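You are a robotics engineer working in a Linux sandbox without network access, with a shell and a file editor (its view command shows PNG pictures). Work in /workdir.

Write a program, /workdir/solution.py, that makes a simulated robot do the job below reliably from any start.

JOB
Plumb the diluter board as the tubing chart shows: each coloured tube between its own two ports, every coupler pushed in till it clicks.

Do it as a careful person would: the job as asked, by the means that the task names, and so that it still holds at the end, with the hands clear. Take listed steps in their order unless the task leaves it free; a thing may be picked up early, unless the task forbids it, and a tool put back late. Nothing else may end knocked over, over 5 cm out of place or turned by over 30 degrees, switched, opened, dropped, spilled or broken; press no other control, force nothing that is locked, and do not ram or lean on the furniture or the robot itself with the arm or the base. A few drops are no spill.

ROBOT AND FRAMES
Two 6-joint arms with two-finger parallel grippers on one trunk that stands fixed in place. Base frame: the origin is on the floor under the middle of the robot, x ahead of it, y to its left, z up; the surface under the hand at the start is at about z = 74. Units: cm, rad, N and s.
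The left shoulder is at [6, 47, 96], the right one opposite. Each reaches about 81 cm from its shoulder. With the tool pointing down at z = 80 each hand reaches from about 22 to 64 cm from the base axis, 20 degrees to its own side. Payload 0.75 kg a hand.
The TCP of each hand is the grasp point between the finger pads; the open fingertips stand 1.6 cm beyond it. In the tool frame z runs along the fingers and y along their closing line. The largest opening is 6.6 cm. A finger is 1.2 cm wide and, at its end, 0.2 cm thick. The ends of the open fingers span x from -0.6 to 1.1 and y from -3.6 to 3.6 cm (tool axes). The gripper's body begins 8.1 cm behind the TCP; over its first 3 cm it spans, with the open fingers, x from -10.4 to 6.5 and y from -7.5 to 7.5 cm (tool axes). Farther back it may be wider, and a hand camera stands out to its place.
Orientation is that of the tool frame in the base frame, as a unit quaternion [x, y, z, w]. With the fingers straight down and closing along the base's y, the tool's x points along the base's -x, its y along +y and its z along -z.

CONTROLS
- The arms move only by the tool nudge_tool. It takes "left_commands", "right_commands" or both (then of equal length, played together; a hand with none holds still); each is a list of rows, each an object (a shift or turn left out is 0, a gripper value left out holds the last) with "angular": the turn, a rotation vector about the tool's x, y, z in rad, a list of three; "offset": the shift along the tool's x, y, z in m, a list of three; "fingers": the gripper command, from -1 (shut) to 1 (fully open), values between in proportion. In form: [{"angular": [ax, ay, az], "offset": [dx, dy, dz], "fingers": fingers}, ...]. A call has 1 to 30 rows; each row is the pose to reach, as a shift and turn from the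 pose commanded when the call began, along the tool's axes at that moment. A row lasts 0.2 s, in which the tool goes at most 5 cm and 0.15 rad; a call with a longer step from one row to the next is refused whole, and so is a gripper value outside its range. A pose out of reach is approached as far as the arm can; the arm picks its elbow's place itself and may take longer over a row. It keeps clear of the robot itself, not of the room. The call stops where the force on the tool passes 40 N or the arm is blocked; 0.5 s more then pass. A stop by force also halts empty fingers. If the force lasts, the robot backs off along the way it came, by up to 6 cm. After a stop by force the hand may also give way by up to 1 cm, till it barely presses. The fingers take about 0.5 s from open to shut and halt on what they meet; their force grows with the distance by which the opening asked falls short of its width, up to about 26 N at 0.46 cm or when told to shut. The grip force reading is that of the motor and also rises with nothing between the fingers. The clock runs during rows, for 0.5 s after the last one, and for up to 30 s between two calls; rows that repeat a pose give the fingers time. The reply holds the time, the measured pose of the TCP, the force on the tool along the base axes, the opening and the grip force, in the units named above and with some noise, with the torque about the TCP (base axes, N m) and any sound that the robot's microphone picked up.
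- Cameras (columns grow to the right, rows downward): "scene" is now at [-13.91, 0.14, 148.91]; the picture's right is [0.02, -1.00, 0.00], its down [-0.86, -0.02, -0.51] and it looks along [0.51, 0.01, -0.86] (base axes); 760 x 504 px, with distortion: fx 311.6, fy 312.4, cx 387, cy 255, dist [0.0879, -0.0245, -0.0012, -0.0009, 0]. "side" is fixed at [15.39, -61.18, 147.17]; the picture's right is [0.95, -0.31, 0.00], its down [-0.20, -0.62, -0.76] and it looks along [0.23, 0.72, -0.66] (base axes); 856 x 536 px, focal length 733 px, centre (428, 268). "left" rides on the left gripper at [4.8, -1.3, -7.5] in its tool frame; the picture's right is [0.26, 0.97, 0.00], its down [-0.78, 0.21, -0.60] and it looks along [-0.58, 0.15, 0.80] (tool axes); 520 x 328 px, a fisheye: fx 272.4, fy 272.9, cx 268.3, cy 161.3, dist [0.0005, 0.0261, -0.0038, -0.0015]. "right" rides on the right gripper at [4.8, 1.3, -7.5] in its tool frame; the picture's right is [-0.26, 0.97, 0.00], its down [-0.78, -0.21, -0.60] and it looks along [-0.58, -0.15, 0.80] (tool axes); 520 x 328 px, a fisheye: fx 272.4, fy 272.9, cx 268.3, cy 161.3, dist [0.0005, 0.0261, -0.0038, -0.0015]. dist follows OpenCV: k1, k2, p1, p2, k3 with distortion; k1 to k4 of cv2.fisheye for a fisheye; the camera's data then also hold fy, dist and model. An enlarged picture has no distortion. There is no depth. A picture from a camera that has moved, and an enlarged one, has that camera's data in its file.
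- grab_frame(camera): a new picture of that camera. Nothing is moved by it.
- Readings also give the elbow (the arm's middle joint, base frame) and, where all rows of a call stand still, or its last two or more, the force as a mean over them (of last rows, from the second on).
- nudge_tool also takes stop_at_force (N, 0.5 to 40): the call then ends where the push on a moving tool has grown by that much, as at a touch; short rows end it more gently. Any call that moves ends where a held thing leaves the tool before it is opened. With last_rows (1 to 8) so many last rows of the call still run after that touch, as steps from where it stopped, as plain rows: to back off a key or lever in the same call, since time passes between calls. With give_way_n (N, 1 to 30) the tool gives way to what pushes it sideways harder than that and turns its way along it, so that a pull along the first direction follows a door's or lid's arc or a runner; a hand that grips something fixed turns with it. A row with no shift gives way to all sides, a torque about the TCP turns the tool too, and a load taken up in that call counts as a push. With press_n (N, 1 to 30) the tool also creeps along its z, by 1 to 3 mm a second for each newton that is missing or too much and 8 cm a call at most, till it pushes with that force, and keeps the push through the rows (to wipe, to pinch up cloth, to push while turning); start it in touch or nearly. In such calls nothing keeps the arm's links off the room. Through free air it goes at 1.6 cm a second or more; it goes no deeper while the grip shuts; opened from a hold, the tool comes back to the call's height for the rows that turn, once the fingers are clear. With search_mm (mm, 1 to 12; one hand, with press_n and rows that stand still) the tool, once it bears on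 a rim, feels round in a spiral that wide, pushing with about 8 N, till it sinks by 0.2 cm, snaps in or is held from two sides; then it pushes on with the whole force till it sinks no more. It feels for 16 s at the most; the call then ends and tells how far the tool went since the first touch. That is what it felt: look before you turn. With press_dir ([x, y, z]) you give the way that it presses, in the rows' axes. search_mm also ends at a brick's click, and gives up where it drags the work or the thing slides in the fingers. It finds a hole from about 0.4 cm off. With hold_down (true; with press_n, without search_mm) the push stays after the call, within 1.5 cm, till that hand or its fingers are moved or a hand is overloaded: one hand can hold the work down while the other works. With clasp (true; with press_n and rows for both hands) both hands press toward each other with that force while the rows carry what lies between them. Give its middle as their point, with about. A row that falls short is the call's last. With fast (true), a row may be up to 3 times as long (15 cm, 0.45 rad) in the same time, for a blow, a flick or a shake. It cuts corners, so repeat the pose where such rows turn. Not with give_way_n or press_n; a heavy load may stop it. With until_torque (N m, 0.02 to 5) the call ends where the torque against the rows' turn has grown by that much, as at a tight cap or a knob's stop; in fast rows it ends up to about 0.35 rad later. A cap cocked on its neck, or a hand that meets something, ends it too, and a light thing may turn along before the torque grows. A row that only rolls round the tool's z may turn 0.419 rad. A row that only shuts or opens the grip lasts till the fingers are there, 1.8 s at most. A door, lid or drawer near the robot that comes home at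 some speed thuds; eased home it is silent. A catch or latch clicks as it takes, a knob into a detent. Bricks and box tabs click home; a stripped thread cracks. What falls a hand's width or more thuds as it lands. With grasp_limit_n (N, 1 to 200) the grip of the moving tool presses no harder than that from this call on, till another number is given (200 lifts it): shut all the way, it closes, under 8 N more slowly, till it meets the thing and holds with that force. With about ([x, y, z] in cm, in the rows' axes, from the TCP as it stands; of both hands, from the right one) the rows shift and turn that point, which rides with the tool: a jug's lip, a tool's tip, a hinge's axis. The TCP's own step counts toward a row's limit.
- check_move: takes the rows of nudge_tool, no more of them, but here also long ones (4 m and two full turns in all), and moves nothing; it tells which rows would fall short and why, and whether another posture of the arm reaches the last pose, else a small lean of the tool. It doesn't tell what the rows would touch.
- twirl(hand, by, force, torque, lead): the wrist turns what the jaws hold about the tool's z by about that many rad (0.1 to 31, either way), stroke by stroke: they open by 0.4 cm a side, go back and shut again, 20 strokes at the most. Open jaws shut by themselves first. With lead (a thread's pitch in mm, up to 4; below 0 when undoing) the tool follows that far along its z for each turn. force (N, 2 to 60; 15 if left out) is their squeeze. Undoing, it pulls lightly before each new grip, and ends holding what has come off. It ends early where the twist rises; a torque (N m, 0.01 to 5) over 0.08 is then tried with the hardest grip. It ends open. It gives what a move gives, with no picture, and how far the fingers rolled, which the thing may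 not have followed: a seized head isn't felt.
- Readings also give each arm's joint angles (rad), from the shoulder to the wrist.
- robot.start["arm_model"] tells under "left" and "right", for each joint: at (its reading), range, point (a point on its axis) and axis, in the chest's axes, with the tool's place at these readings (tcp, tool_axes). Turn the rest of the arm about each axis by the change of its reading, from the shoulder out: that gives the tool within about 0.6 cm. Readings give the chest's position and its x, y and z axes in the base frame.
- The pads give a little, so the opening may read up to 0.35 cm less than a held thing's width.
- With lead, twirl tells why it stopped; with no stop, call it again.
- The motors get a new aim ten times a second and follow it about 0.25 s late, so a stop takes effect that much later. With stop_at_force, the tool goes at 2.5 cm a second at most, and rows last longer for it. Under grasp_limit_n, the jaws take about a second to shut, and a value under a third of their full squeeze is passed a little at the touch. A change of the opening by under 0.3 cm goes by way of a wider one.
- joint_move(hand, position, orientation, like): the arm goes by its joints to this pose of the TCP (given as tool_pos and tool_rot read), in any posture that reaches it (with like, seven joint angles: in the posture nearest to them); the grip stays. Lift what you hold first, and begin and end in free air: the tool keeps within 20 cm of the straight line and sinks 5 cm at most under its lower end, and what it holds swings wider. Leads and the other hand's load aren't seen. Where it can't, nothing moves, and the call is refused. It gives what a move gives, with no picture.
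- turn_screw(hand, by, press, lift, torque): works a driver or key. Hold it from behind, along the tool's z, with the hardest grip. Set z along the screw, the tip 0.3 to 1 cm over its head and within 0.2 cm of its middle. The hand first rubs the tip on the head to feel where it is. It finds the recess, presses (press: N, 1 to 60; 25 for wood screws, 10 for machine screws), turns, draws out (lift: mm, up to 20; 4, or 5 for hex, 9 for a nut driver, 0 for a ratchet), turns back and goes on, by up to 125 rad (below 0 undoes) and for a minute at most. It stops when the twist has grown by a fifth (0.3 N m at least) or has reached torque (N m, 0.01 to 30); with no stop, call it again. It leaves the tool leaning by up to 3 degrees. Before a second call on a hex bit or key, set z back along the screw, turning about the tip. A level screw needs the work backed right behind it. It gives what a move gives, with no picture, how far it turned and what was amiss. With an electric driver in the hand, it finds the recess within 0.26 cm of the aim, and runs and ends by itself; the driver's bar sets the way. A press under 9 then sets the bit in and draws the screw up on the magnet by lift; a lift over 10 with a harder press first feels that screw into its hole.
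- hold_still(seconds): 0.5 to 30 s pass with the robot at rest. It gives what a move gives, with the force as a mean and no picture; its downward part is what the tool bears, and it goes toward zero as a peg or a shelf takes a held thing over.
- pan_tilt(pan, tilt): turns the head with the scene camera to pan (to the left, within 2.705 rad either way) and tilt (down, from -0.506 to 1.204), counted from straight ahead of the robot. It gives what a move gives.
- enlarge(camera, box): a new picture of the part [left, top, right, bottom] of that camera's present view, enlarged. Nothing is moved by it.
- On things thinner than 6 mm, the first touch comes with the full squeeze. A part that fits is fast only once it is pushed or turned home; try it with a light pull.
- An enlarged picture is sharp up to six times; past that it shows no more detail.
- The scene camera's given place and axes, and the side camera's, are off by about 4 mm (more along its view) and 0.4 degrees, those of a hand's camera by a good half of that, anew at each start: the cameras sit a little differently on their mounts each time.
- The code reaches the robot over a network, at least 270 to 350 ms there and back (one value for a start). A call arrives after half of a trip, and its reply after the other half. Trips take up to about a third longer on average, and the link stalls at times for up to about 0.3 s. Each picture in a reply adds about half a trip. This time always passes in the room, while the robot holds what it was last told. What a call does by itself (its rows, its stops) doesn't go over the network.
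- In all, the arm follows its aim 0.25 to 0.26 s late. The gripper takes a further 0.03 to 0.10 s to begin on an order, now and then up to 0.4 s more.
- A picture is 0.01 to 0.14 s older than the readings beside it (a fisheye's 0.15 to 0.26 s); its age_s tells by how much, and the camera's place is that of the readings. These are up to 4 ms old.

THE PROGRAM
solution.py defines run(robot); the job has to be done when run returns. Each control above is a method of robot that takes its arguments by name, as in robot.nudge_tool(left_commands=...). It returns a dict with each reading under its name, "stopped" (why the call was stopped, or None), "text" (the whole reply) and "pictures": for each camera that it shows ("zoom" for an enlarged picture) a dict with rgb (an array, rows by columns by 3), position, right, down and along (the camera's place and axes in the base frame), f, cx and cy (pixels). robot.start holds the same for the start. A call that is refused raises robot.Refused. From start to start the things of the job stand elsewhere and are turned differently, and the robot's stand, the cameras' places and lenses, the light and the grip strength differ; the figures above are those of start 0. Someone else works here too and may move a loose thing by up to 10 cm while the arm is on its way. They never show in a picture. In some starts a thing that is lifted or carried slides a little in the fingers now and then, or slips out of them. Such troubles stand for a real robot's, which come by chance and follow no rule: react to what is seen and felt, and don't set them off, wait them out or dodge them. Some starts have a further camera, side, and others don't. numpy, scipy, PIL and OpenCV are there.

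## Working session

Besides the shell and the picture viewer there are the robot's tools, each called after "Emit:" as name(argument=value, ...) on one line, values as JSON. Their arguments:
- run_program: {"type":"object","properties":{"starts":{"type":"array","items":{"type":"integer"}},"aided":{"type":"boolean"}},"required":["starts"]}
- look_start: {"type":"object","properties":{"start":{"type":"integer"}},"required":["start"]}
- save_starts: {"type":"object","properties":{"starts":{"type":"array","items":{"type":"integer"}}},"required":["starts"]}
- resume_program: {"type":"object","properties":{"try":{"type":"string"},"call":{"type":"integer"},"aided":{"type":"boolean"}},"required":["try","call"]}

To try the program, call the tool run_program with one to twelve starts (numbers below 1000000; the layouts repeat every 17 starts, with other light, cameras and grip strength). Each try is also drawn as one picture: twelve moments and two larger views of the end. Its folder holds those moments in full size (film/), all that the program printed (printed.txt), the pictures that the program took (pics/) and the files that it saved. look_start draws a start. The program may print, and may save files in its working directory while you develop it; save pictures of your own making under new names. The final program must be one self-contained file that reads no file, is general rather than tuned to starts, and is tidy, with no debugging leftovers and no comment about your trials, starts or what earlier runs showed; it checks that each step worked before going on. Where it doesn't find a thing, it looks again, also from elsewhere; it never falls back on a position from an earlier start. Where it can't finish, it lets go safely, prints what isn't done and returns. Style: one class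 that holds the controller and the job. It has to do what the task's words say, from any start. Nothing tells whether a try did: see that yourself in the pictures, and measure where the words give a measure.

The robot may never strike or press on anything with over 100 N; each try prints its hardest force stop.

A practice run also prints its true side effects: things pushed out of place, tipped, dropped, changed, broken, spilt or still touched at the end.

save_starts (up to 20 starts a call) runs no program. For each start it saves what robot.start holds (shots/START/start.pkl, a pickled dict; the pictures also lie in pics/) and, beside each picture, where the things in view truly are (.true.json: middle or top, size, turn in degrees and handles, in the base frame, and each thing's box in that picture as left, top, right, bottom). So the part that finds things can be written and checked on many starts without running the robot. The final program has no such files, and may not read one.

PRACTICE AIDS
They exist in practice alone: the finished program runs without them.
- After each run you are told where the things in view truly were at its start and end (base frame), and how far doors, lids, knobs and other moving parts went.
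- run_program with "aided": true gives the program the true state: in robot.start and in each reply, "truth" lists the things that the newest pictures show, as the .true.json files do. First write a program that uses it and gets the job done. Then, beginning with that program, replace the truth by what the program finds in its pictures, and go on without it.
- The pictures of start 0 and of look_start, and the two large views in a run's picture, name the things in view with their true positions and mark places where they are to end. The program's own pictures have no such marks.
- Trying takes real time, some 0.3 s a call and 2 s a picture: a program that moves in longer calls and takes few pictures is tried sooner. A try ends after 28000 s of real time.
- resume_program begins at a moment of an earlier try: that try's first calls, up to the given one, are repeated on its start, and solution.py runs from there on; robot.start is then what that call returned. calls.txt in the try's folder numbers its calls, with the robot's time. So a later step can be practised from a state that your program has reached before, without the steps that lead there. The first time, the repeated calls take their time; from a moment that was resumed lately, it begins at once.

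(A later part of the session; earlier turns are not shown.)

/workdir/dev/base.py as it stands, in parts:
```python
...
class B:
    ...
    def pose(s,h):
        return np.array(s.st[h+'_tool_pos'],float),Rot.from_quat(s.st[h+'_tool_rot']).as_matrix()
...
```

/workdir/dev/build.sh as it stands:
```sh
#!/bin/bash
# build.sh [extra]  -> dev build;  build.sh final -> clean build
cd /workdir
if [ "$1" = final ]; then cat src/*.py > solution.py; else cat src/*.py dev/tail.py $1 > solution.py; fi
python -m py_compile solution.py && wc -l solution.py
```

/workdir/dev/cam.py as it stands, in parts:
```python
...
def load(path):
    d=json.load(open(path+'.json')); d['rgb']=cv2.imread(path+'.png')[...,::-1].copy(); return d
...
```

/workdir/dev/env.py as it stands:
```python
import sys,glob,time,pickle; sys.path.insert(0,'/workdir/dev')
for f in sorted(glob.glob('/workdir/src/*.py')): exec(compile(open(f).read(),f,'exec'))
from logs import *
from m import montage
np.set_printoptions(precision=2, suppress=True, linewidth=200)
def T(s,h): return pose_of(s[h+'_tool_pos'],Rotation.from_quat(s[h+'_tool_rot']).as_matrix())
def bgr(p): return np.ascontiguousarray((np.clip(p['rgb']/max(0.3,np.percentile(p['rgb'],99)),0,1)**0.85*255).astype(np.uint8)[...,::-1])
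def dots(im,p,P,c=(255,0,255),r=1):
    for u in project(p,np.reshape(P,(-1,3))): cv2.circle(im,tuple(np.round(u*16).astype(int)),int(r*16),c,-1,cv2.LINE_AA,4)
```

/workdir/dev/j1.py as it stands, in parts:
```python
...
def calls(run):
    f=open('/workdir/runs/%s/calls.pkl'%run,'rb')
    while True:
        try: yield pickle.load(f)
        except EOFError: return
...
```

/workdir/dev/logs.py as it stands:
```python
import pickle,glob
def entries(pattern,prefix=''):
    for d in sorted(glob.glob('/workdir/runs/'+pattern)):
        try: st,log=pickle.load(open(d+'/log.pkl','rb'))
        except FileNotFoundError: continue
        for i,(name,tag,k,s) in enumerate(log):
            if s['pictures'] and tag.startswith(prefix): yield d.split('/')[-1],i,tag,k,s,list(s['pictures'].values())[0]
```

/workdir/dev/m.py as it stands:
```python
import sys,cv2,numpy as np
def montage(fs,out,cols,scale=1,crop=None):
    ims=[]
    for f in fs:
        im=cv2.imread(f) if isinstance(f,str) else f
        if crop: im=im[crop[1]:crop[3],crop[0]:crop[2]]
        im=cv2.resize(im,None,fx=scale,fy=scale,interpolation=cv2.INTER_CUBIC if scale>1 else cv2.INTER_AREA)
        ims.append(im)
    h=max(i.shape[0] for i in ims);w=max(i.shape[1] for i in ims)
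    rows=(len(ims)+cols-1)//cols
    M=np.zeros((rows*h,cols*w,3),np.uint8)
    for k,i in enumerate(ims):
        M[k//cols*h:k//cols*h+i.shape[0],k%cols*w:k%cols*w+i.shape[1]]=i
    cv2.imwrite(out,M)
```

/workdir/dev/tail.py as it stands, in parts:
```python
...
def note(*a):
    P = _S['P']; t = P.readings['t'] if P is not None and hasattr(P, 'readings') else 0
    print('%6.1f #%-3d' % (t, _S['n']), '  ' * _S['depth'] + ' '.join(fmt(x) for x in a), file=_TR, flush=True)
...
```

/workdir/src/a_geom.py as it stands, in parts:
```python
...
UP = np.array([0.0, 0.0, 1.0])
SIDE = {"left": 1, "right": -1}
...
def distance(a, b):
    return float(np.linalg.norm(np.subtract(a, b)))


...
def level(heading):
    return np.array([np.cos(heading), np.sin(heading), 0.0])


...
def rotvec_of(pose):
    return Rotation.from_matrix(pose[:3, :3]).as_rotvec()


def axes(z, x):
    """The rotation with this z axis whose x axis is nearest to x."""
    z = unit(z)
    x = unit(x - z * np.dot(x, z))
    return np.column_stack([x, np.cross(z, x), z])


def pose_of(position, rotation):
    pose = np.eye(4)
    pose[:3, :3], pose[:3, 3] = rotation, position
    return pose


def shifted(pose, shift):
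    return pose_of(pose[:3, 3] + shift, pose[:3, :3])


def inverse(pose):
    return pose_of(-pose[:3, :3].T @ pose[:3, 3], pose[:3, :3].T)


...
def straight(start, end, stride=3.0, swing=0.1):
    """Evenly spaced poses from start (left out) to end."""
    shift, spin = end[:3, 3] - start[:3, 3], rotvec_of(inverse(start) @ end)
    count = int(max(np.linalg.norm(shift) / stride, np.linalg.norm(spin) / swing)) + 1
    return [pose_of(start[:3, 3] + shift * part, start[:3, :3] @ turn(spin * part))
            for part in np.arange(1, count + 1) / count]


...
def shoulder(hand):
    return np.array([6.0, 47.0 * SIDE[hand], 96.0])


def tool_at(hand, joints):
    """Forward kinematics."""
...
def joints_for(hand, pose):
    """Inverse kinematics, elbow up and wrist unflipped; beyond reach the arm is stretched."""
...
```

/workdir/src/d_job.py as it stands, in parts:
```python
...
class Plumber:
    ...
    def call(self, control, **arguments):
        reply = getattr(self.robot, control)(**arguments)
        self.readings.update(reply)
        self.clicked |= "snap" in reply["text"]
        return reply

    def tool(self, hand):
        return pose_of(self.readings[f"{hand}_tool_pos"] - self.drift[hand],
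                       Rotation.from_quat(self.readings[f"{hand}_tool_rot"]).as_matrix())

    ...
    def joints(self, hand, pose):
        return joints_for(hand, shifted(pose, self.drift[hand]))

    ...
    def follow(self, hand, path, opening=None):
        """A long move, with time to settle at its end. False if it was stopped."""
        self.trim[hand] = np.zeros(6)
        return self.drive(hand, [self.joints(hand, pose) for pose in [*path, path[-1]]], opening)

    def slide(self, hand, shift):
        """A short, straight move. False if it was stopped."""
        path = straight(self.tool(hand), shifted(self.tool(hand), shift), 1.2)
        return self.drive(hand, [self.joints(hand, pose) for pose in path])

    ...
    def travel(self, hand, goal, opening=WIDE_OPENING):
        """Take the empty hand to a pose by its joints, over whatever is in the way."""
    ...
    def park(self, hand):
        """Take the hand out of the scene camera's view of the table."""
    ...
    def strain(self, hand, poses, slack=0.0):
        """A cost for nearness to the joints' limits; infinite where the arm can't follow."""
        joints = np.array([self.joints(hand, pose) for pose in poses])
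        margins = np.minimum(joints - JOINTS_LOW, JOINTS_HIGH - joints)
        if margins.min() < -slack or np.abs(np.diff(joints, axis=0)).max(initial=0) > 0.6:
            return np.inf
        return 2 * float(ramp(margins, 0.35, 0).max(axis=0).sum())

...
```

```bash
cd /workdir; python dev/s.py 016_start7 264 690 '^(drive r|!!)' | cut -c1-190; python - <<'E'
import pickle
f=open('/workdir/runs/016_start7/calls.pkl','rb'); n=0
while True:
    try: c,k,r=pickle.load(f)
    except EOFError: break
    n+=1
    if n in(119,126): print(r['text'])
f=open('/workdir/runs/016_start8/calls.pkl','rb'); n=0
while True:
    try: c,k,r=pickle.load(f)
    except EOFError: break
    n+=1
    if r.get('stopped'): print(n,r['text'])
E
```

```text
===== 016_start7
264.4 #127 drive r 4 to [50.89 -1.93 90.48] err [-0.07 -0.32 -1.55] dq (-4, 18, 10, 2, -6, 0) w 4.95 F (0, 1, -7) 
278.7 #133 !! None left hand out of reach, approached as far as the arm can: row 3 (row 3: the arm would meet the other arm; short by 1.0 cm and 0.017 rad)
290.5 #136 drive r 21 to [24.92 -18.83 96.00] err [-0.02 0.28 1.02] dq (3, -36, 6, 3, -20, 10) w 6.56 F (1, 1, 1) 
295.1 #138 drive r 16 to [23.93 -33.87 96.00] err [-0.18 0.47 0.77] dq (-3, -50, 13, 28, -27, -14) w 6.56 F (4, 3, 0) 
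301.7 #140 drive r 26 to [43.01 -17.97 96.00] err [0.09 0.14 1.56] dq (-5, -32, -2, 15, -8, 3) w 6.56 F (-9, -7, -2) 
306.7 #142 drive r 18 to [42.43 -32.94 96.00] err [0.04 0.27 0.96] dq (-9, -27, 4, 31, -13, -11) w 6.56 F (9, 3, 1) 
312.1 #144 drive r 20 to [28.00 -45.00 102.00] err [-0.39 0.01 0.38] dq (-39, -42, 23, 49, -20, -46) w 4.95 F (5, 0, 2) 
369.8 #169 !! None heard: snap
411.5 #183 drive r 21 to [24.92 -18.83 96.00] err [-0.05 0.19 1.27] dq (6, -40, 4, -3, -13, 10) w 6.56 F (-4, -4, -1) 
416.1 #185 drive r 16 to [23.93 -33.87 96.00] err [-0.09 0.36 0.79] dq (3, -46, 9, 14, -21, -7) w 6.56 F (5, 4, 0) 
422.7 #187 drive r 26 to [43.01 -17.97 96.00] err [0.18 0.19 1.66] dq (-4, -24, -18, 13, 2, 0) w 6.56 F (-9, -7, -3) 
427.7 #189 drive r 18 to [42.43 -32.94 96.00] err [-0.14 0.34 1.04] dq (-5, -35, 14, 28, -17, -7) w 6.56 F (8, 3, 1) 
433.1 #191 drive r 20 to [28.00 -45.00 102.00] err [-0.39 0.01 0.39] dq (-37, -44, 23, 47, -21, -41) w 4.95 F (4, 1, 2) 
441.1 #193 drive r 24 to [24.11 -15.56 81.35] err [0.56 1.02 1.47] dq (4, -25, -29, -8, 9, 13) w 4.95 F (-3, -7, 1) 
444.4 #195 drive r 8 to [24.50 -16.70 79.44] err [0.66 1.04 1.26] dq (2, -26, -24, -6, -1, 12) w 2.66 F (0, 1, 2) 
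446.4 #196 drive r 6 to [24.50 -16.70 79.44] err [0.22 0.59 0.77] dq (4, -15, -14, -3, 5, 2) w 2.66 F (1, 1, 2) 
449.6 #198 drive r 8 to [24.13 -17.69 77.56] err [0.47 0.49 0.64] dq (-3, -15, -11, -2, -1, 0) w 2.66 F (1, 2, 2) 
451.7 #199 drive r 6 to [24.13 -17.69 77.56] err [0.22 0.43 0.53] dq (0, -16, -3, 1, -6, 0) w 2.66 F (1, 2, 1) 
453.7 #200 drive r 6 to [24.13 -17.69 77.56] err [0.28 0.50 0.75] dq (0, -16, -11, 1, 6, -3) w 2.66 F (0, 1, 2) 
455.7 #201 drive r 6 to [24.13 -17.69 77.56] err [0.34 0.58 0.65] dq (2, -15, -11, -2, 0, 1) w 2.66 F (0, 2, 3) 
458.5 #203 drive r 6 to [23.89 -17.76 77.34] err [0.36 0.53 0.64] dq (0, -16, -8, -1, -3, 1) w 2.66 F (0, 2, 2) 
460.5 #204 drive r 6 to [23.89 -17.76 77.34] err [0.29 0.51 0.63] dq (-1, -14, -11, 3, 3, -2) w 2.66 F (1, 2, 3) 
462.6 #205 drive r 6 to [23.89 -17.76 77.34] err [0.30 0.50 0.53] dq (0, -14, -7, -1, -4, 1) w 2.66 F (1, 2, 3) 
464.6 #206 drive r 6 to [23.89 -17.76 77.34] err [0.37 0.48 0.65] dq (-1, -13, -12, -1, 4, -1) w 2.66 F (0, 2, 2) 
467.4 #208 drive r 6 to [23.91 -17.63 77.33] err [0.26 0.48 0.61] dq (1, -15, -8, -1, 0, 0) w 2.66 F (1, 2, 2) 
469.4 #209 drive r 6 to [23.91 -17.63 77.33] err [0.27 0.41 0.52] dq (0, -14, -5, -2, -3, 4) w 2.66 F (1, 1, 2) 
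471.6 #210 drive r 6 to [23.91 -17.63 77.33] err [0.20 0.43 0.55] dq (1, -14, -5, 1, -2, 0) w 2.66 F (1, 2, 2) 
473.6 #211 drive r 6 to [23.91 -17.63 77.33] err [0.21 0.42 0.58] dq (1, -13, -8, -1, 3, 2) w 2.66 F (1, 2, 2) 
478.6 #215 drive r 5 to [24.83 -14.96 81.91] err [0.12 0.24 0.51] dq (-2, -14, -1, 5, -3, 2) w 2.71 F (0, -1, -4) 
484.3 #216 drive r 24 to [28.00 -45.00 102.00] err [-0.40 0.01 0.38] dq (-49, -42, 22, 62, -18, -60) w 4.99 F (6, 1, 3) 
492.3 #218 drive r 24 to [24.19 -15.57 81.35] err [0.43 0.82 1.46] dq (6, -33, -14, -9, 0, 13) w 4.99 F (-3, -6, 1) 
495.6 #220 drive r 8 to [24.51 -16.75 79.43] err [0.60 1.03 1.35] dq (4, -28, -23, -7, 2, 7) w 2.71 F (1, 2, 2) 
497.6 #221 drive r 6 to [24.51 -16.75 79.43] err [0.33 0.48 0.66] dq (0, -15, -10, -3, 0, 6) w 2.71 F (0, 1, 2) 
500.9 #223 drive r 8 to [24.18 -17.72 77.66] err [0.21 0.42 0.62] dq (1, -19, -1, 0, -6, 2) w 2.71 F (1, 2, 2) 
502.9 #224 drive r 6 to [24.18 -17.72 77.66] err [0.26 0.38 0.67] dq (0, -18, -4, -1, 0, -1) w 2.71 F (-1, 0, 2) 
504.9 #225 drive r 6 to [24.18 -17.72 77.66] err [0.19 0.34 0.61] dq (0, -18, 0, 1, -3, -1) w 2.71 F (0, 2, 1) 
506.9 #226 drive r 6 to [24.18 -17.72 77.66] err [0.35 0.31 0.72] dq (-3, -16, -7, -1, 5, -3) w 2.71 F (0, 1, 1) 
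509.7 #228 drive r 6 to [23.95 -17.81 77.39] err [0.27 0.49 0.69] dq (1, -17, -7, 0, 0, 2) w 2.71 F (0, 0, 3) 
511.7 #229 drive r 6 to [23.95 -17.81 77.39] err [0.14 0.47 0.71] dq (3, -16, -8, 0, 6, 3) w 2.71 F (0, 1, 2) 
513.7 #230 drive r 6 to [23.95 -17.81 77.39] err [0.28 0.49 0.53] dq (0, -14, -7, 0, -4, -1) w 2.71 F (0, 2, 0) 
515.8 #231 drive r 6 to [23.95 -17.81 77.39] err [0.36 0.39 0.59] dq (-1, -13, -9, -3, 2, 0) w 2.71 F (1, 3, 1) 
518.7 #233 drive r 6 to [23.96 -17.81 77.41] err [0.24 0.54 0.67] dq (1, -16, -8, 3, 1, 0) w 2.71 F (0, 1, 2) 
520.7 #234 drive r 6 to [23.96 -17.81 77.41] err [0.39 0.42 0.58] dq (-2, -14, -7, -1, -2, -1) w 2.71 F (1, 2, 1) 
522.8 #235 drive r 6 to [23.96 -17.81 77.41] err [0.26 0.48 0.58] dq (1, -13, -8, 0, 1, 2) w 2.71 F (0, 2, 2) 
524.8 #236 drive r 6 to [23.96 -17.81 77.41] err [0.22 0.38 0.53] dq (-1, -14, -4, 2, -2, -3) w 2.71 F (0, 0, 0) 
529.7 #240 drive r 5 to [25.07 -15.47 82.22] err [0.08 0.22 0.59] dq (-2, -16, 0, 6, -2, 3) w 2.71 F (0, -1, -3) 
535.2 #241 drive r 23 to [28.00 -45.00 102.00] err [-0.34 0.17 0.50] dq (-39, -40, 17, 57, -15, -41) w 4.99 F (4, 0, 2) 
606.5 #266 drive r 25 to [24.07 -13.04 81.18] err [0.44 0.88 1.54] dq (6, -29, -21, -11, 6, 10) w 4.99 F (-4, -8, 2) 
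610.0 #268 drive r 9 to [24.35 -14.55 79.13] err [0.59 0.96 1.45] dq (4, -30, -18, -9, 1, 13) w 2.71 F (1, 2, 1) 
612.0 #269 drive r 6 to [24.35 -14.55 79.13] err [0.37 0.55 0.78] dq (0, -15, -13, -3, 2, 2) w 2.71 F (1, 1, 3) 
614.0 #270 drive r 6 to [24.35 -14.55 79.13] err [0.24 0.50 0.65] dq (2, -14, -8, -2, -2, 1) w 2.71 F (1, 2, 2) 
617.3 #272 drive r 8 to [23.84 -15.50 76.51] err [0.31 0.57 0.72] dq (0, -13, -14, 0, 7, -3) w 2.71 F (0, 0, 2) 
619.4 #273 drive r 6 to [23.84 -15.50 76.51] err [0.35 0.46 0.55] dq (-2, -13, -7, 0, -3, -2) w 2.71 F (0, -1, 1) 
621.4 #274 drive r 6 to [23.84 -15.50 76.51] err [0.30 0.45 0.54] dq (-1, -13, -7, -1, -3, -1) w 2.71 F (0, 2, 1) 
623.4 #275 drive r 6 to [23.84 -15.50 76.51] err [0.21 0.50 0.61] dq (2, -13, -9, -1, 2, 1) w 2.71 F (1, 1, 1) 
626.2 #277 drive r 6 to [23.62 -15.42 76.42] err [0.18 0.36 0.39] dq (1, -9, -5, 0, -2, 2) w 2.71 F (2, 3, 0) 
628.2 #278 drive r 6 to [23.62 -15.42 76.42] err [0.24 0.31 0.44] dq (-1, -10, -6, 0, 1, -1) w 2.71 F (2, 3, 0) 
630.3 #279 drive r 6 to [23.62 -15.42 76.42] err [0.26 0.35 0.49] dq (-1, -10, -8, 0, 3, -1) w 2.71 F (0, 3, 1) 
632.3 #280 drive r 6 to [23.62 -15.42 76.42] err [0.18 0.47 0.45] dq (1, -10, -7, 2, -2, 2) w 2.71 F (1, 2, 1) 
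635.4 #282 drive r 8 to [23.67 -15.38 75.57] err [0.36 0.59 0.74] dq (0, -16, -11, -2, 1, -2) w 2.71 F (1, 2, 3) 
637.5 #283 drive r 6 to [23.67 -15.38 75.57] err [0.39 0.50 0.65] dq (-3, -15, -9, 0, -2, -1) w 2.71 F (1, 1, 1) 
639.5 #284 drive r 6 to [23.67 -15.38 75.57] err [0.29 0.62 0.70] dq (0, -12, -16, 3, 6, -2) w 2.71 F (0, 1, 1) 
641.5 #285 drive r 6 to [23.67 -15.38 75.57] err [0.35 0.59 0.60] dq (1, -13, -11, -3, -2, 2) w 2.71 F (0, 2, 2) 
649.4 #288 drive r 25 to [51.23 -21.58 84.90] err [0.06 0.72 1.59] dq (4, -19, 1, 46, 25, -27) w 1.28 F (-6, -1, 2) 
651.6 #290 drive r 2 to [50.78 -22.27 86.49] err [0.06 0.70 1.61] dq (7, -22, 7, 55, 17, -25) w 1.28 F (7, 2, -4) 
653.8 #292 drive r 2 to [49.71 -21.17 88.40] err [0.09 0.61 1.69] dq (6, -22, 3, 46, 18, -18) w 1.28 F (7, 2, -3) 
656.1 #294 drive r 3 to [51.88 -21.84 90.09] err [-0.05 0.62 1.70] dq (5, -21, 2, 40, 23, -14) w 1.28 F (-7, 0, 2) 
668.0 #297 drive r 31 to [26.78 -15.53 76.51] err [0.61 1.18 1.41] dq (3, -25, -27, 0, 5, 5) w 1.28 F (-3, -6, 2) 
671.0 #299 drive r 5 to [28.05 -12.18 82.22] err [0.36 0.78 1.46] dq (2, -24, -22, 2, 6, 9) w 2.66 F (1, 0, -3) 
676.8 #300 drive r 25 to [28.00 -45.00 102.00] err [-0.44 0.15 0.41] dq (-39, -47, 26, 57, -23, -41) w 4.97 F (4, 0, 2) 
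685.1 #302 drive r 26 to [28.15 -12.94 81.18] err [0.48 0.95 1.58] dq (5, -24, -29, -3, 8, 8) w 4.97 F (-6, -8, 1) 
688.7 #304 drive r 10 to [28.30 -14.44 77.74] err [0.68 1.14 1.52] dq (4, -24, -34, -5, 6, 5) w 2.66 F (0, 1, 2) 
t: 251.5
left_tool_pos: [29.85, 45.84, 102.11]
left_tool_rot: [0.0, 1.0, -0.004, 0.001]
left_contact_force: [0.2, -0.2, 0.9]
left_wrist_torque: [0.01, 0.03, -0.01]
left_grip_width: 4.97
left_finger_force: 0.0
left_joint angles: [0.042, -0.391, 0.0, 2.093, 0.009, 1.438, 0.04]
left_elbow: [0.11, 47.21, 126.01]
right_tool_pos: [55.74, 2.74, 82.01]
right_tool_rot: [-0.286, 0.866, 0.035, 0.409]
right_contact_force: [-4.7, -4.1, 5.6]
right_wrist_torque: [0.3, -0.15, 0.85]
right_grip_width: 1.25
right_finger_force: 33.5
right_joint angles: [0.883, 1.033, 0.0, 0.915, -0.747, 0.531, 0.771]
right_elbow: [24.3, -24.7, 106.3]
right joints allow a turn about the tool's z of: [2.269, -3.84]
chest position: [-0.02, -0.03, 95.99]
chest axes: [[1.0, 0.0001, 0.0005], [-0.0001, 1.0, 0.0003], [-0.0005, -0.0003, 1.0]]
head pan, tilt: [0.0, 0.85]
stops so far: 1, the hardest at 42 N
stopped in row 3 (right hand): the force on the tool passed its limit at 42 N (the readings are from after the stop); the commanded pose is now the measured one
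t: 262.7
left_tool_pos: [29.86, 45.83, 102.12]
left_tool_rot: [0.0, 1.0, -0.004, 0.002]
left_contact_force: [0.5, -0.3, 0.0]
left_wrist_torque: [0.02, 0.04, -0.02]
left_grip_width: 4.97
left_finger_force: 0.2
left_joint angles: [0.042, -0.391, 0.0, 2.093, 0.009, 1.438, 0.04]
left_elbow: [0.11, 47.21, 126.01]
right_tool_pos: [53.44, -2.13, 86.47]
right_tool_rot: [-0.256, 0.9, 0.014, 0.353]
right_contact_force: [-2.1, -3.2, -1.8]
right_wrist_torque: [0.05, -0.1, 0.14]
right_grip_width: 4.97
right_finger_force: 0.2
right_joint angles: [0.862, 0.805, 0.0, 1.143, -0.611, 0.642, 0.702]
right_elbow: [22.7, -27.4, 112.51]
right joints allow a turn about the tool's z of: [2.269, -3.665]
chest position: [0.02, 0.0, 95.99]
chest axes: [[1.0, -0.0001, 0.0], [0.0001, 1.0, 0.0], [0.0, 0.0, 1.0]]
head pan, tilt: [0.0, 0.85]
stops so far: 4, the hardest at 42 N
stopped in row 4 (right hand): the force on the tool passed its limit at 40 N (the readings are from after the stop); the commanded pose is now the measured one
88 t: 220.8
left_tool_pos: [27.69, 45.08, 102.33]
left_tool_rot: [-0.002, 1.0, -0.004, 0.005]
left_contact_force: [-0.8, 0.8, 0.3]
left_wrist_torque: [-0.01, 0.04, 0.0]
left_grip_width: 4.96
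left_finger_force: 0.1
left_joint angles: [0.082, -0.469, 0.0, 2.145, 0.007, 1.456, 0.084]
left_elbow: [-2.19, 47.7, 125.41]
right_tool_pos: [43.19, -24.72, 78.44]
right_tool_rot: [-0.471, 0.811, 0.071, -0.339]
right_contact_force: [-3.2, -2.3, 3.1]
right_wrist_torque: [-0.07, 0.2, -0.02]
right_grip_width: 0.0
right_finger_force: 23.7
right_joint angles: [0.489, 1.037, 0.0, 0.967, 0.113, 1.838, -0.574]
right_elbow: [31.5, -33.41, 106.18]
right joints allow a turn about the tool's z of: [3.491, -2.443]
chest position: [-0.0, 0.01, 95.99]
chest axes: [[1.0, 0.0, 0.0], [0.0, 1.0, 0.0], [0.0, 0.0, 1.0]]
head pan, tilt: [0.002, 0.848]
stopped in row 4 (right hand): the held thing left the tool; the commanded pose is now the measured one
112 t: 272.9
left_tool_pos: [27.69, 45.08, 102.34]
left_tool_rot: [-0.002, 1.0, -0.004, 0.005]
left_contact_force: [0.3, -0.1, 0.0]
left_wrist_torque: [0.0, -0.01, -0.02]
left_grip_width: 4.96
left_finger_force: 0.0
left_joint angles: [0.082, -0.469, 0.0, 2.145, 0.007, 1.456, 0.084]
left_elbow: [-2.19, 47.7, 125.41]
right_tool_pos: [43.07, -24.46, 77.74]
right_tool_rot: [-0.347, 0.894, -0.208, -0.189]
right_contact_force: [-4.1, -3.4, 2.2]
right_wrist_torque: [-0.04, 0.08, -0.03]
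right_grip_width: 0.0
right_finger_force: 26.1
right_joint angles: [0.672, 0.881, 0.0, 1.25, -0.278, 1.52, 0.017]
right_elbow: [27.1, -30.2, 110.47]
right joints allow a turn about the tool's z of: [2.967, -2.967]
chest position: [-0.0, 0.01, 95.99]
chest axes: [[1.0, 0.0, 0.0], [0.0, 1.0, 0.0], [0.0, 0.0, 1.0]]
head pan, tilt: [0.002, 0.848]
stopped in row 4 (right hand): the held thing left the tool; the commanded pose is now the measured one
```

```bash
cd /workdir; cat > dev/r20.py <<'E'
RESUME=('016_start7',126)
def DEV_RUN(P):
    hand='right'
    def jm(pose):
        r=P.call('joint_move',hand=hand,position=list(pose[:3,3]),orientation=list(Rotation.from_matrix(pose[:3,:3]).as_quat()),like=list(P.readings[hand+'_joint angles']))
        P.command[hand]=pose; t=shifted(P.tool(hand),P.drift[hand])
        note('JM err',t[:3,3]-pose[:3,3],rotvec_of(inverse(pose)@t)); print(r['text'][-300:])
    def test():
        for p in ([26,-16,84],[40,-25,96],[26,-16,84]):
            P.travel(hand,pose_of(p,axes([0,-0.6,-0.8],[0,-1,0.0])))
    jm(shifted(P.tool(hand),P.drift[hand]))
    for k in range(2): P.slide(hand,4*UP)
    P.park(hand)
    test()
    P.park(hand)
    jm(shifted(pose_of([28, 45 * SIDE[hand], 102], axes(-UP, level(np.pi))),P.drift[hand]))
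    test()
E
dev/build.sh dev/r20.py
```

```text
1711 solution.py
```

Emit:
resume_program(try="016_start7", call=126, aided=true)

```text
start 7: the program ran to its end; ended at 306 s after 12 calls; force stops 4, the hardest at 42 N; side effects: none; picture: runs/017_start7/film.png
truly, at the start (base frame, cm): black tube middle [24.9, -0.2, 74.3]; black coupler middle [24.9, 18.8, 74.7], turned -1.0 degrees; black coupler middle [24.5, -19.2, 74.7], turned -1.0 degrees; blue tube middle [40.2, -12.6, 74.3]; blue coupler middle [41.3, 2.3, 74.7], turned -6.0 degrees; blue coupler middle [39.1, -27.6, 74.7], turned -4.0 degrees; green tube middle [34.5, 11.6, 74.6]; green coupler middle [39.1, 24.3, 74.7], turned -22.0 degrees; green coupler middle [29.3, -0.9, 74.7], turned 159.0 degrees; red tube middle [35.2, -9.5, 74.4]; red coupler middle [35.8, 3.0, 74.7], turned -3.0 degrees; red coupler middle [34.5, -22.0, 74.7], turned -3.0 degrees; yellow tube middle [34.9, 11.7, 74.4]; yellow coupler middle [31.7, 23.8, 74.7], turned 15.0 degrees; yellow coupler middle [37.9, -0.4, 74.7], turned 14.0 degrees; crusted mirror middle [52.5, -40.0, 76.0], turned -90.0 degrees
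truly, at the end (base frame, cm): black tube middle [24.9, -0.2, 74.3]; black coupler middle [24.9, 18.8, 74.7], turned -1.0 degrees; black coupler middle [24.5, -19.2, 74.7], turned -1.0 degrees; blue tube middle [48.0, 7.2, 83.9]; blue coupler middle [41.1, 17.1, 75.3], turned 50.0 degrees; blue coupler middle [54.6, -3.8, 86.0], turned -139.0 degrees; green tube middle [52.2, -1.7, 85.1]; green coupler middle [46.7, -3.0, 78.9], turned 39.0 degrees; green coupler middle [55.8, -5.0, 78.7], turned 154.0 degrees; red tube middle [35.2, -9.5, 74.4]; red coupler middle [35.8, 3.0, 74.7], turned -3.0 degrees; red coupler middle [34.5, -22.0, 74.7], turned -3.0 degrees; yellow tube middle [34.9, 11.7, 74.4]; yellow coupler middle [31.7, 23.8, 74.7], turned 15.0 degrees; yellow coupler middle [37.9, -0.5, 74.7], turned 14.0 degrees; crusted mirror middle [52.5, -40.0, 76.0], turned -90.0 degrees
h: 4.97
right_finger_force: 0.0
right_joint angles: [0.862, 0.813, 0.0, 1.143, -0.606, 0.642, 0.698]
right_elbow: [22.82, -27.3, 112.31]
chest position: [0.02, 0.0, 95.99]
chest axes: [[1.0, 0.0, 0.0], [0.0, 1.0, 0.0], [0.0, 0.0, 1.0]]
head pan, tilt: [0.0, 0.85]
stops so far: 4, the hardest at 42 N
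idth: 4.97
right_finger_force: 0.2
right_joint angles: [0.075, -0.361, 0.0, 2.082, 0.003, 1.428, 0.07]
right_elbow: [1.0, -47.4, 126.19]
chest position: [0.02, 0.0, 95.99]
chest axes: [[1.0, 0.0, 0.0], [0.0, 1.0, 0.0], [0.0, 0.0, 1.0]]
head pan, tilt: [0.0, 0.85]
stops so far: 4, the hardest at 42 N
t=306 calls=138 pics=0
```

```bash
cd /workdir; cat runs/017_start7/trace.txt | cut -c1-200; python dev/s.py 016_start7 0 250 '^drive r' | head -12 | cut -c1-170
```

```text
 263.8 #127 JM err [-0.14 -0.10 -0.57] [0.00 0.01 -0.00]
 265.4 #128 drive r 4 to [50.74 -2.04 89.91] err [-0.37 -0.45 -2.44] dq (-2, 28, 16, 7, -2, -4) w 4.97 F (1, 1, -6) 
 267.1 #129 drive r 4 to [50.37 -2.49 91.47] err [-0.39 -0.36 -2.17] dq (0, 20, 24, 1, -9, 6) w 4.97 F (1, 1, -5) 
 272.7 #130 drive r 24 to [28.00 -45.00 102.00] err [-0.22 -0.02 -0.20] dq (-1, -2, 9, 0, 0, -1) w 4.97 F (4, 0, 0) 
 278.1 #131 drive r 23 to [26.00 -16.00 84.00] err [-0.16 -0.34 -0.79] dq (0, 19, 5, -2, 0, 0) w 4.97 F (-3, -5, 2) 
 282.1 #132 drive r 16 to [40.00 -25.00 96.00] err [-0.04 -0.04 -1.00] dq (0, 23, 2, 0, 0, -3) w 4.97 F (0, 0, -4) 
 286.1 #133 drive r 16 to [26.00 -16.00 84.00] err [-0.22 -0.25 -0.68] dq (1, 18, 2, 2, 2, 0) w 4.97 F (1, 1, 2) 
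 291.6 #134 drive r 23 to [28.00 -45.00 102.00] err [-0.11 0.10 -0.26] dq (2, 3, 6, 3, -1, 0) w 4.97 F (5, 0, 1) 
 292.6 #135 JM err [-0.10 0.10 -0.27] [-0.00 0.01 -0.00]
 298.0 #136 drive r 23 to [26.00 -16.00 84.00] err [-0.25 -0.39 -0.75] dq (2, 18, 7, -1, 1, 0) w 4.97 F (-3, -6, 2) 
 302.0 #137 drive r 16 to [40.00 -25.00 96.00] err [-0.11 -0.22 -1.08] dq (-1, 17, 16, -2, -8, 1) w 4.97 F (0, 1, -4) 
 306.0 #138 drive r 16 to [26.00 -16.00 84.00] err [-0.26 -0.22 -0.87] dq (1, 20, 4, 4, -4, 4) w 4.97 F (1, -1, 3) 
 306.0 #138 END seated {valve in:green, filter out:green}
===== 016_start7
9.8 #2 drive r 21 to [28.00 -45.00 102.00] err [-0.13 0.01 0.03] dq (-10, -8, 5, 12, -2, -13) w 4.99 F (4, 1, 3) 
31.6 #11 drive r 25 to [50.41 -17.67 85.10] err [-0.24 0.11 -0.21] dq (1, 2, 4, 8, 0, -4) w 3.61 F (-7, -5, 1) 
36.8 #14 drive r 16 to [49.98 -17.25 87.10] err [-0.09 0.04 -0.45] dq (-1, 12, -6, 7, 5, -2) w 3.61 F (5, 4, -2) 
43.0 #16 drive r 24 to [28.00 -45.00 102.00] err [-0.14 0.04 -0.06] dq (-10, -5, 6, 14, -2, -8) w 4.99 F (5, 1, 1) 
143.9 #66 drive r 28 to [34.50 -17.69 83.19] err [-0.14 0.08 -0.18] dq (1, 4, 3, 11, -2, -7) w 4.99 F (-4, -4, 1) 
153.2 #69 drive r 34 to [30.65 -14.77 83.14] err [0.11 -0.02 0.02] dq (-2, 0, 0, -1, -2, -3) w 4.99 F (0, 1, -3) 
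159.4 #71 drive r 23 to [34.33 -15.69 83.08] err [-0.18 0.06 -0.18] dq (0, 6, -2, 8, 7, -2) w 4.99 F (-4, -3, 1) 
162.6 #73 drive r 8 to [33.28 -15.63 78.96] err [-0.05 0.02 -0.11] dq (-2, 3, 1, 12, 0, -11) w 2.71 F (-4, -4, 2) 
165.6 #75 drive r 7 to [32.90 -15.02 77.03] err [-0.04 -0.00 -0.11] dq (0, 2, 2, 5, -3, 4) w 2.71 F (-2, -2, 3) 
168.3 #77 drive r 6 to [32.74 -14.83 77.14] err [-0.06 0.05 0.02] dq (2, 1, -2, -2, 4, 1) w 2.71 F (-3, -4, 2) 
174.7 #80 drive r 18 to [53.48 -8.13 84.36] err [-0.21 0.06 -0.58] dq (1, 11, -1, 1, 4, 1) w 1.28 F (-7, -4, 2) 
```

```bash
cd /workdir; cat > dev/r21.py <<'E'
def DEV_RUN(P):
    out=[]; rng=np.random.default_rng(int(P.readings['left_tool_pos'][0]*100))
    def jm(hand,pose):
        r=P.call('joint_move',hand=hand,position=list(pose[:3,3]),orientation=list(Rotation.from_matrix(pose[:3,:3]).as_quat()),like=list(P.readings[hand+'_joint angles']))
        P.command[hand]=pose
    def rec(hand,kind):
        out.append((hand,kind,joints_for(hand,P.command[hand]),joints_for(hand,P.tool(hand)),P.lead[hand].copy()))
    for hand in SIDE:
        jm(hand,P.tool(hand)); rec(hand,'jm'); P.park(hand); rec(hand,'park')
    for hand in SIDE:
        n=0
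        while n<9:
            pos=np.array([rng.uniform(26,52),SIDE[hand]*rng.uniform(-8,32),rng.uniform(90,93)]); h=rng.uniform(-np.pi,np.pi); d=rng.uniform(0.5,1.0)
            g=pose_of(pos,axes(np.sin(d)*level(h)-np.cos(d)*UP,level(h) if rng.random()<0.5 else -level(h)))
            if P.strain(hand,[g,shifted(g,-3*UP)])>1.5: continue
            n+=1
            first,last=P.joints(hand,P.tool(hand)),P.joints(hand,g); cnt=int(np.abs(last-first).max()/0.09)+12
            P.follow(hand,[tool_at(hand,first+(last-first)*s) for s in np.linspace(0,1,cnt)[1:]]); rec(hand,'far')
            for sh in (-3*UP,3*UP):
                g=shifted(g,sh); path=straight(P.tool(hand),g,0.6); P.follow(hand,path); rec(hand,'down' if sh[2]<0 else 'up')
        P.park(hand); rec(hand,'park')
    pickle.dump(out,open('sag.pkl','wb'))
E
dev/build.sh dev/r21.py
```

```text
1716 solution.py
```

Emit:
run_program(starts=[2,4,9,11], aided=true)

```text
start 2: the program ran to its end; ended at 254 s after 75 calls; force stops 0; side effects: none; picture: runs/018_start2/film.png
truly, at the start (base frame, cm): black tube middle [26.7, 1.8, 74.3]; black coupler middle [29.1, 20.6, 74.7], turned -8.0 degrees; black coupler middle [23.9, -17.0, 74.7], turned -8.0 degrees; blue tube middle [28.9, -10.0, 74.3]; blue coupler middle [29.2, 5.0, 74.7], turned -2.0 degrees; blue coupler middle [28.2, -25.0, 74.7], turned -2.0 degrees; green tube middle [31.8, -1.8, 74.4]; green coupler middle [30.3, 11.6, 74.7], turned 5.0 degrees; green coupler middle [32.9, -15.3, 74.7], turned 5.0 degrees; red tube middle [35.2, -9.6, 74.4]; red coupler middle [36.3, 2.9, 74.7], turned -5.0 degrees; red coupler middle [34.0, -22.0, 74.7], turned -5.0 degrees; yellow tube middle [39.0, -0.1, 74.4];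 yellow coupler middle [37.1, 12.3, 74.7], turned 8.0 degrees; yellow coupler middle [40.7, -12.5, 74.7], turned 8.0 degrees; crusted mirror middle [52.5, -45.0, 76.0], turned -90.0 degrees
truly, at the end (base frame, cm): black tube middle [26.7, 1.8, 74.3]; black coupler middle [29.1, 20.6, 74.7], turned -8.0 degrees; black coupler middle [23.9, -17.0, 74.7], turned -8.0 degrees; blue tube middle [28.9, -10.0, 74.3]; blue coupler middle [29.2, 5.0, 74.7], turned -2.0 degrees; blue coupler middle [28.2, -25.0, 74.7], turned -2.0 degrees; green tube middle [31.8, -1.8, 74.4]; green coupler middle [30.3, 11.6, 74.7], turned 5.0 degrees; green coupler middle [32.9, -15.3, 74.7], turned 5.0 degrees; red tube middle [35.2, -9.6, 74.4]; red coupler middle [36.3, 2.9, 74.7], turned -5.0 degrees; red coupler middle [34.0, -22.0, 74.7], turned -5.0 degrees; yellow tube middle [39.0, -0.1, 74.4]; yellow coupler middle [37.1, 12.3, 74.7], turned 8.0 degrees; yellow coupler middle [40.7, -12.5, 74.7], turned 8.0 degrees; thumb nut middle [41.7, -57.8, 82.8], turned -90.0 degrees
t=254 calls=75 pics=0

start 4: the program ran to its end; ended at 226 s after 69 calls; force stops 0; side effects: none; picture: runs/018_start4/film.png
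truly, at the start (base frame, cm): black tube middle [23.4, -1.1, 74.3]; black coupler middle [23.7, 17.9, 74.7], turned -1.0 degrees; black coupler middle [22.8, -20.1, 74.7], turned -1.0 degrees; blue tube middle [29.0, -3.4, 74.3]; blue coupler middle [27.3, 11.5, 74.7], turned 6.0 degrees; blue coupler middle [30.5, -18.4, 74.7], turned 6.0 degrees; green tube middle [30.2, 5.9, 74.4]; green coupler middle [28.0, 19.2, 74.7], turned 9.0 degrees; green coupler middle [32.1, -7.5, 74.7], turned 9.0 degrees; red tube middle [36.5, -5.4, 74.4]; red coupler middle [35.4, 7.1, 74.7], turned 5.0 degrees; red coupler middle [37.5, -17.8, 74.7], turned 5.0 degrees; yellow tube middle [40.1, 8.3, 74.4]; yellow coupler middle [41.4, 20.8, 74.7], turned -7.0 degrees; yellow coupler middle [38.6, -4.1, 74.7], turned -7.0 degrees; tubing chart middle [70.1, -10.0, 87.3], turned -90.0 degrees
truly, at the end (base frame, cm): black tube middle [23.4, -1.1, 74.3]; black coupler middle [23.7, 17.9, 74.7], turned -1.0 degrees; black coupler middle [22.8, -20.1, 74.7], turned -1.0 degrees; blue tube middle [29.0, -3.4, 74.3]; blue coupler middle [27.3, 11.5, 74.7], turned 6.0 degrees; blue coupler middle [30.5, -18.4, 74.7], turned 6.0 degrees; green tube middle [30.2, 5.9, 74.4]; green coupler middle [28.0, 19.2, 74.7], turned 9.0 degrees; green coupler middle [32.1, -7.5, 74.7], turned 9.0 degrees; red tube middle [36.5, -5.4, 74.4]; red coupler middle [35.4, 7.1, 74.7], turned 5.0 degrees; red coupler middle [37.5, -17.8, 74.7], turned 5.0 degrees; yellow tube middle [40.1, 8.3, 74.4]; yellow coupler middle [41.4, 20.8, 74.7], turned -7.0 degrees; yellow coupler middle [38.6, -4.1, 74.7], turned -7.0 degrees; thumb nut middle [41.7, -52.8, 82.8], turned -90.0 degrees
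t=225 calls=69 pics=0

start 9: the program ran to its end; ended at 258 s after 78 calls; force stops 0; side effects: none; picture: runs/018_start9/film.png
truly, at the start (base frame, cm): black tube middle [29.3, 6.5, 74.3]; black coupler middle [29.2, 25.5, 74.7], turned 0.0 degrees; black coupler middle [29.1, -12.5, 74.7], turned 0.0 degrees; blue tube middle [33.0, -0.7, 74.3]; blue coupler middle [31.9, 14.3, 74.7], turned 4.0 degrees; blue coupler middle [33.8, -15.7, 74.7], turned 4.0 degrees; green tube middle [37.4, 10.2, 74.4]; green coupler middle [38.1, 23.7, 74.7], turned -4.0 degrees; green coupler middle [36.5, -3.2, 74.7], turned -4.0 degrees; red tube middle [41.8, -4.6, 74.4]; red coupler middle [39.4, 7.6, 74.7], turned 9.0 degrees; red coupler middle [44.3, -16.9, 74.7], turned 12.0 degrees; yellow tube middle [43.9, 9.2, 74.4]; yellow coupler middle [42.2, 21.6, 74.7], turned 5.0 degrees; yellow coupler middle [46.2, -3.1, 74.7], turned 12.0 degrees
truly, at the end (base frame, cm): black tube middle [29.3, 6.5, 74.3]; black coupler middle [29.2, 25.5, 74.7], turned 0.0 degrees; black coupler middle [29.1, -12.5, 74.7], turned 0.0 degrees; blue tube middle [33.0, -0.7, 74.3]; blue coupler middle [31.9, 14.3, 74.7], turned 4.0 degrees; blue coupler middle [33.8, -15.7, 74.7], turned 4.0 degrees; green tube middle [37.4, 10.2, 74.4]; green coupler middle [38.1, 23.7, 74.7], turned -4.0 degrees; green coupler middle [36.5, -3.2, 74.7], turned -4.0 degrees; red tube middle [41.8, -4.6, 74.4]; red coupler middle [39.4, 7.6, 74.7], turned 9.0 degrees; red coupler middle [44.3, -16.9, 74.7], turned 12.0 degrees; yellow tube middle [43.9, 9.2, 74.4]; yellow coupler middle [42.2, 21.6, 74.7], turned 5.0 degrees; yellow coupler middle [46.2, -3.1,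 74.7], turned 12.0 degrees; thumb nut middle [46.7, -47.8, 82.8], turned -90.0 degrees
t=258 calls=78 pics=0

start 11: the program ran to its end; ended at 262 s after 74 calls; force stops 0; side effects: none; picture: runs/018_start11/film.png
truly, at the start (base frame, cm): black tube middle [42.4, -10.1, 74.3]; black coupler middle [46.1, 8.5, 74.7], turned -10.0 degrees; black coupler middle [38.4, -28.7, 74.7], turned -11.0 degrees; blue tube middle [30.2, -10.3, 74.3]; blue coupler middle [32.4, 4.6, 74.7], turned -9.0 degrees; blue coupler middle [27.8, -25.1, 74.7], turned -9.0 degrees; green tube middle [35.9, 1.3, 74.4]; green coupler middle [35.2, 14.8, 74.7], turned 2.0 degrees; green coupler middle [36.3, -12.2, 74.7], turned 2.0 degrees; red tube middle [39.3, -8.3, 74.4]; red coupler middle [41.1, 4.1, 74.7], turned -9.0 degrees; red coupler middle [37.3, -20.6, 74.7], turned -9.0 degrees; yellow tube middle [44.3, 3.9, 74.7]; yellow coupler middle [42.4, 16.3, 74.7], turned 6.0 degrees; yellow coupler middle [46.3, -8.4, 74.7], turned 3.0 degrees; crusted mirror middle [57.5, -40.0, 76.0], turned -90.0 degrees
truly, at the end (base frame, cm): black tube middle [42.4, -10.1, 74.3]; black coupler middle [46.1, 8.5, 74.7], turned -10.0 degrees; black coupler middle [38.4, -28.7, 74.7], turned -11.0 degrees; blue tube middle [30.2, -10.3, 74.3]; blue coupler middle [32.4, 4.6, 74.7], turned -9.0 degrees; blue coupler middle [27.8, -25.1, 74.7], turned -9.0 degrees; green tube middle [35.9, 1.3, 74.4]; green coupler middle [35.2, 14.8, 74.7], turned 2.0 degrees; green coupler middle [36.3, -12.2, 74.7], turned 2.0 degrees; red tube middle [39.3, -8.3, 74.4]; red coupler middle [41.1, 4.1, 74.7], turned -9.0 degrees; red coupler middle [37.3, -20.6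, 74.7], turned -9.0 degrees; yellow tube middle [44.3, 3.9, 74.7]; yellow coupler middle [42.4, 16.3, 74.7], turned 6.0 degrees; yellow coupler middle [46.3, -8.4, 74.7], turned 3.0 degrees; thumb nut middle [46.7, -52.8, 82.8], turned -90.0 degrees
t=262 calls=74 pics=0
```

```bash
cd /workdir; cat > dev/q3.py <<'E'
exec(open('/workdir/dev/env.py').read())
for f in sorted(glob.glob('/workdir/runs/018_*/sag.pkl')):
    D=pickle.load(open(f,'rb'))
    for hand in SIDE:
        d=[x for x in D if x[0]==hand and x[1]!='jm']
        cmd=np.array([x[2] for x in d]); dq=np.array([x[3]-x[2] for x in d])*1e3; s=np.sign([x[4] for x in d])
        reach=np.array([distance(tool_at(hand,q)[:2,3],shoulder(hand)[:2]) for q in cmd])
        line=[]
        for j in range(6):
            A=np.column_stack([np.ones(len(d)),s[:,j]]); c=np.linalg.lstsq(A,dq[:,j],rcond=None)[0]; line.append('%5.1f %5.1f (%.1f)'%(*c,np.std(dq[:,j]-A@c)))
        A=np.column_stack([np.ones(len(d)),s[:,1],(reach-45)/15]); c=np.linalg.lstsq(A,dq[:,1],rcond=None)[0]
        A2=np.column_stack([np.ones(len(d)),s[:,2],(reach-45)/15]); c2=np.linalg.lstsq(A2,dq[:,2],rcond=None)[0]
        print(f.split('/')[-2],hand[0],' | '.join(line),' j2',c,'%.1f'%np.std(dq[:,1]-A@c),'j3',c2,'%.1f'%np.std(dq[:,2]-A2@c2))
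        print('     jm',[((x[3]-x[2])*1e3).round() for x in D if x[0]==hand and x[1]=='jm'])
E
python dev/q3.py; grep -h '!!' runs/018_*/trace.txt | cut -c1-200
```

```text
018_start11 l   1.3  -1.8 (2.5) |  17.4 -12.2 (5.4) |   6.7  -7.1 (3.9) |   0.2  -3.2 (4.2) |   0.1  -3.8 (3.9) |   0.6  -2.1 (5.1)  j2 [ 18.47 -12.97   5.51] 4.2 j3 [ 6.75 -7.03  0.49] 3.9
     jm [array([-0.,  6., -1.,  1., -1., -1.])]
018_start11 r  -0.0  -1.8 (2.3) |  14.9 -10.4 (6.3) |   6.3  -8.4 (5.3) |  -0.1  -5.2 (9.7) |  -0.2  -3.5 (3.8) |   0.3  -3.5 (8.5)  j2 [ 14.26 -11.42   6.7 ] 4.2 j3 [ 6.33 -8.49 -0.4 ] 5.3
     jm [array([ 0.,  4.,  0., -1.,  0.,  0.])]
018_start2 l   0.0  -1.1 (1.4) |  16.8 -11.1 (6.8) |   8.2  -6.0 (3.7) |   0.2  -4.1 (5.2) |  -0.9  -2.3 (3.3) |   0.7  -1.8 (4.9)  j2 [ 15.12 -12.72   7.44] 5.2 j3 [ 7.88 -5.7   1.34] 3.7
     jm [array([1., 8., 2., 0., 1., 1.])]
018_start2 r  -0.5  -1.2 (1.4) |  18.2 -11.3 (6.7) |   4.8  -8.1 (4.2) |   0.7  -4.3 (3.8) |   1.4  -2.4 (4.1) |   0.0  -3.7 (2.8)  j2 [ 18.3  -11.71   5.29] 5.6 j3 [ 4.76 -8.31 -1.47] 4.0
     jm [array([-0.,  3.,  2.,  1., -1., -0.])]
018_start4 l  -0.7  -0.3 (1.5) |  18.0 -12.3 (7.8) |   5.8  -7.4 (6.7) |  -0.9  -4.5 (6.2) |  -0.2  -2.6 (4.6) |   0.0  -3.6 (5.5)  j2 [ 17.44 -13.32   6.5 ] 6.4 j3 [ 5.76 -7.27  0.69] 6.7
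     jm [array([ 1.,  4.,  0., -0.,  0.,  0.])]
018_start4 r   0.4  -0.7 (2.2) |  17.6 -11.1 (5.8) |   6.4  -6.7 (4.7) |  -1.7  -2.9 (4.0) |  -0.3  -3.3 (3.3) |   0.4  -2.7 (4.5)  j2 [ 17.76 -12.19   8.01] 4.3 j3 [ 6.41 -6.79 -0.57] 4.7
     jm [array([ 0.,  5.,  1., -1., -1.,  1.])]
018_start9 l   0.2  -0.7 (1.9) |  16.2 -10.6 (5.8) |   5.7  -6.4 (3.3) |  -1.1  -3.3 (5.1) |   0.3  -3.2 (3.4) |   0.9  -3.0 (4.9)  j2 [ 17.73 -11.32   7.79] 3.7 j3 [ 5.62 -6.42 -0.64] 3.3
     jm [array([-0.,  3.,  1.,  1., -0.,  0.])]
018_start9 r   0.5  -2.1 (1.2) |  16.9 -10.9 (7.2) |   6.3  -6.6 (2.7) |  -0.8  -3.0 (4.9) |  -0.1  -2.7 (2.8) |   1.1  -3.1 (4.8)  j2 [ 17.92 -12.2    9.74] 4.2 j3 [ 6.38 -6.54  0.53] 2.7
     jm [array([-0.,  4.,  3.,  1.,  1., -0.])]
```

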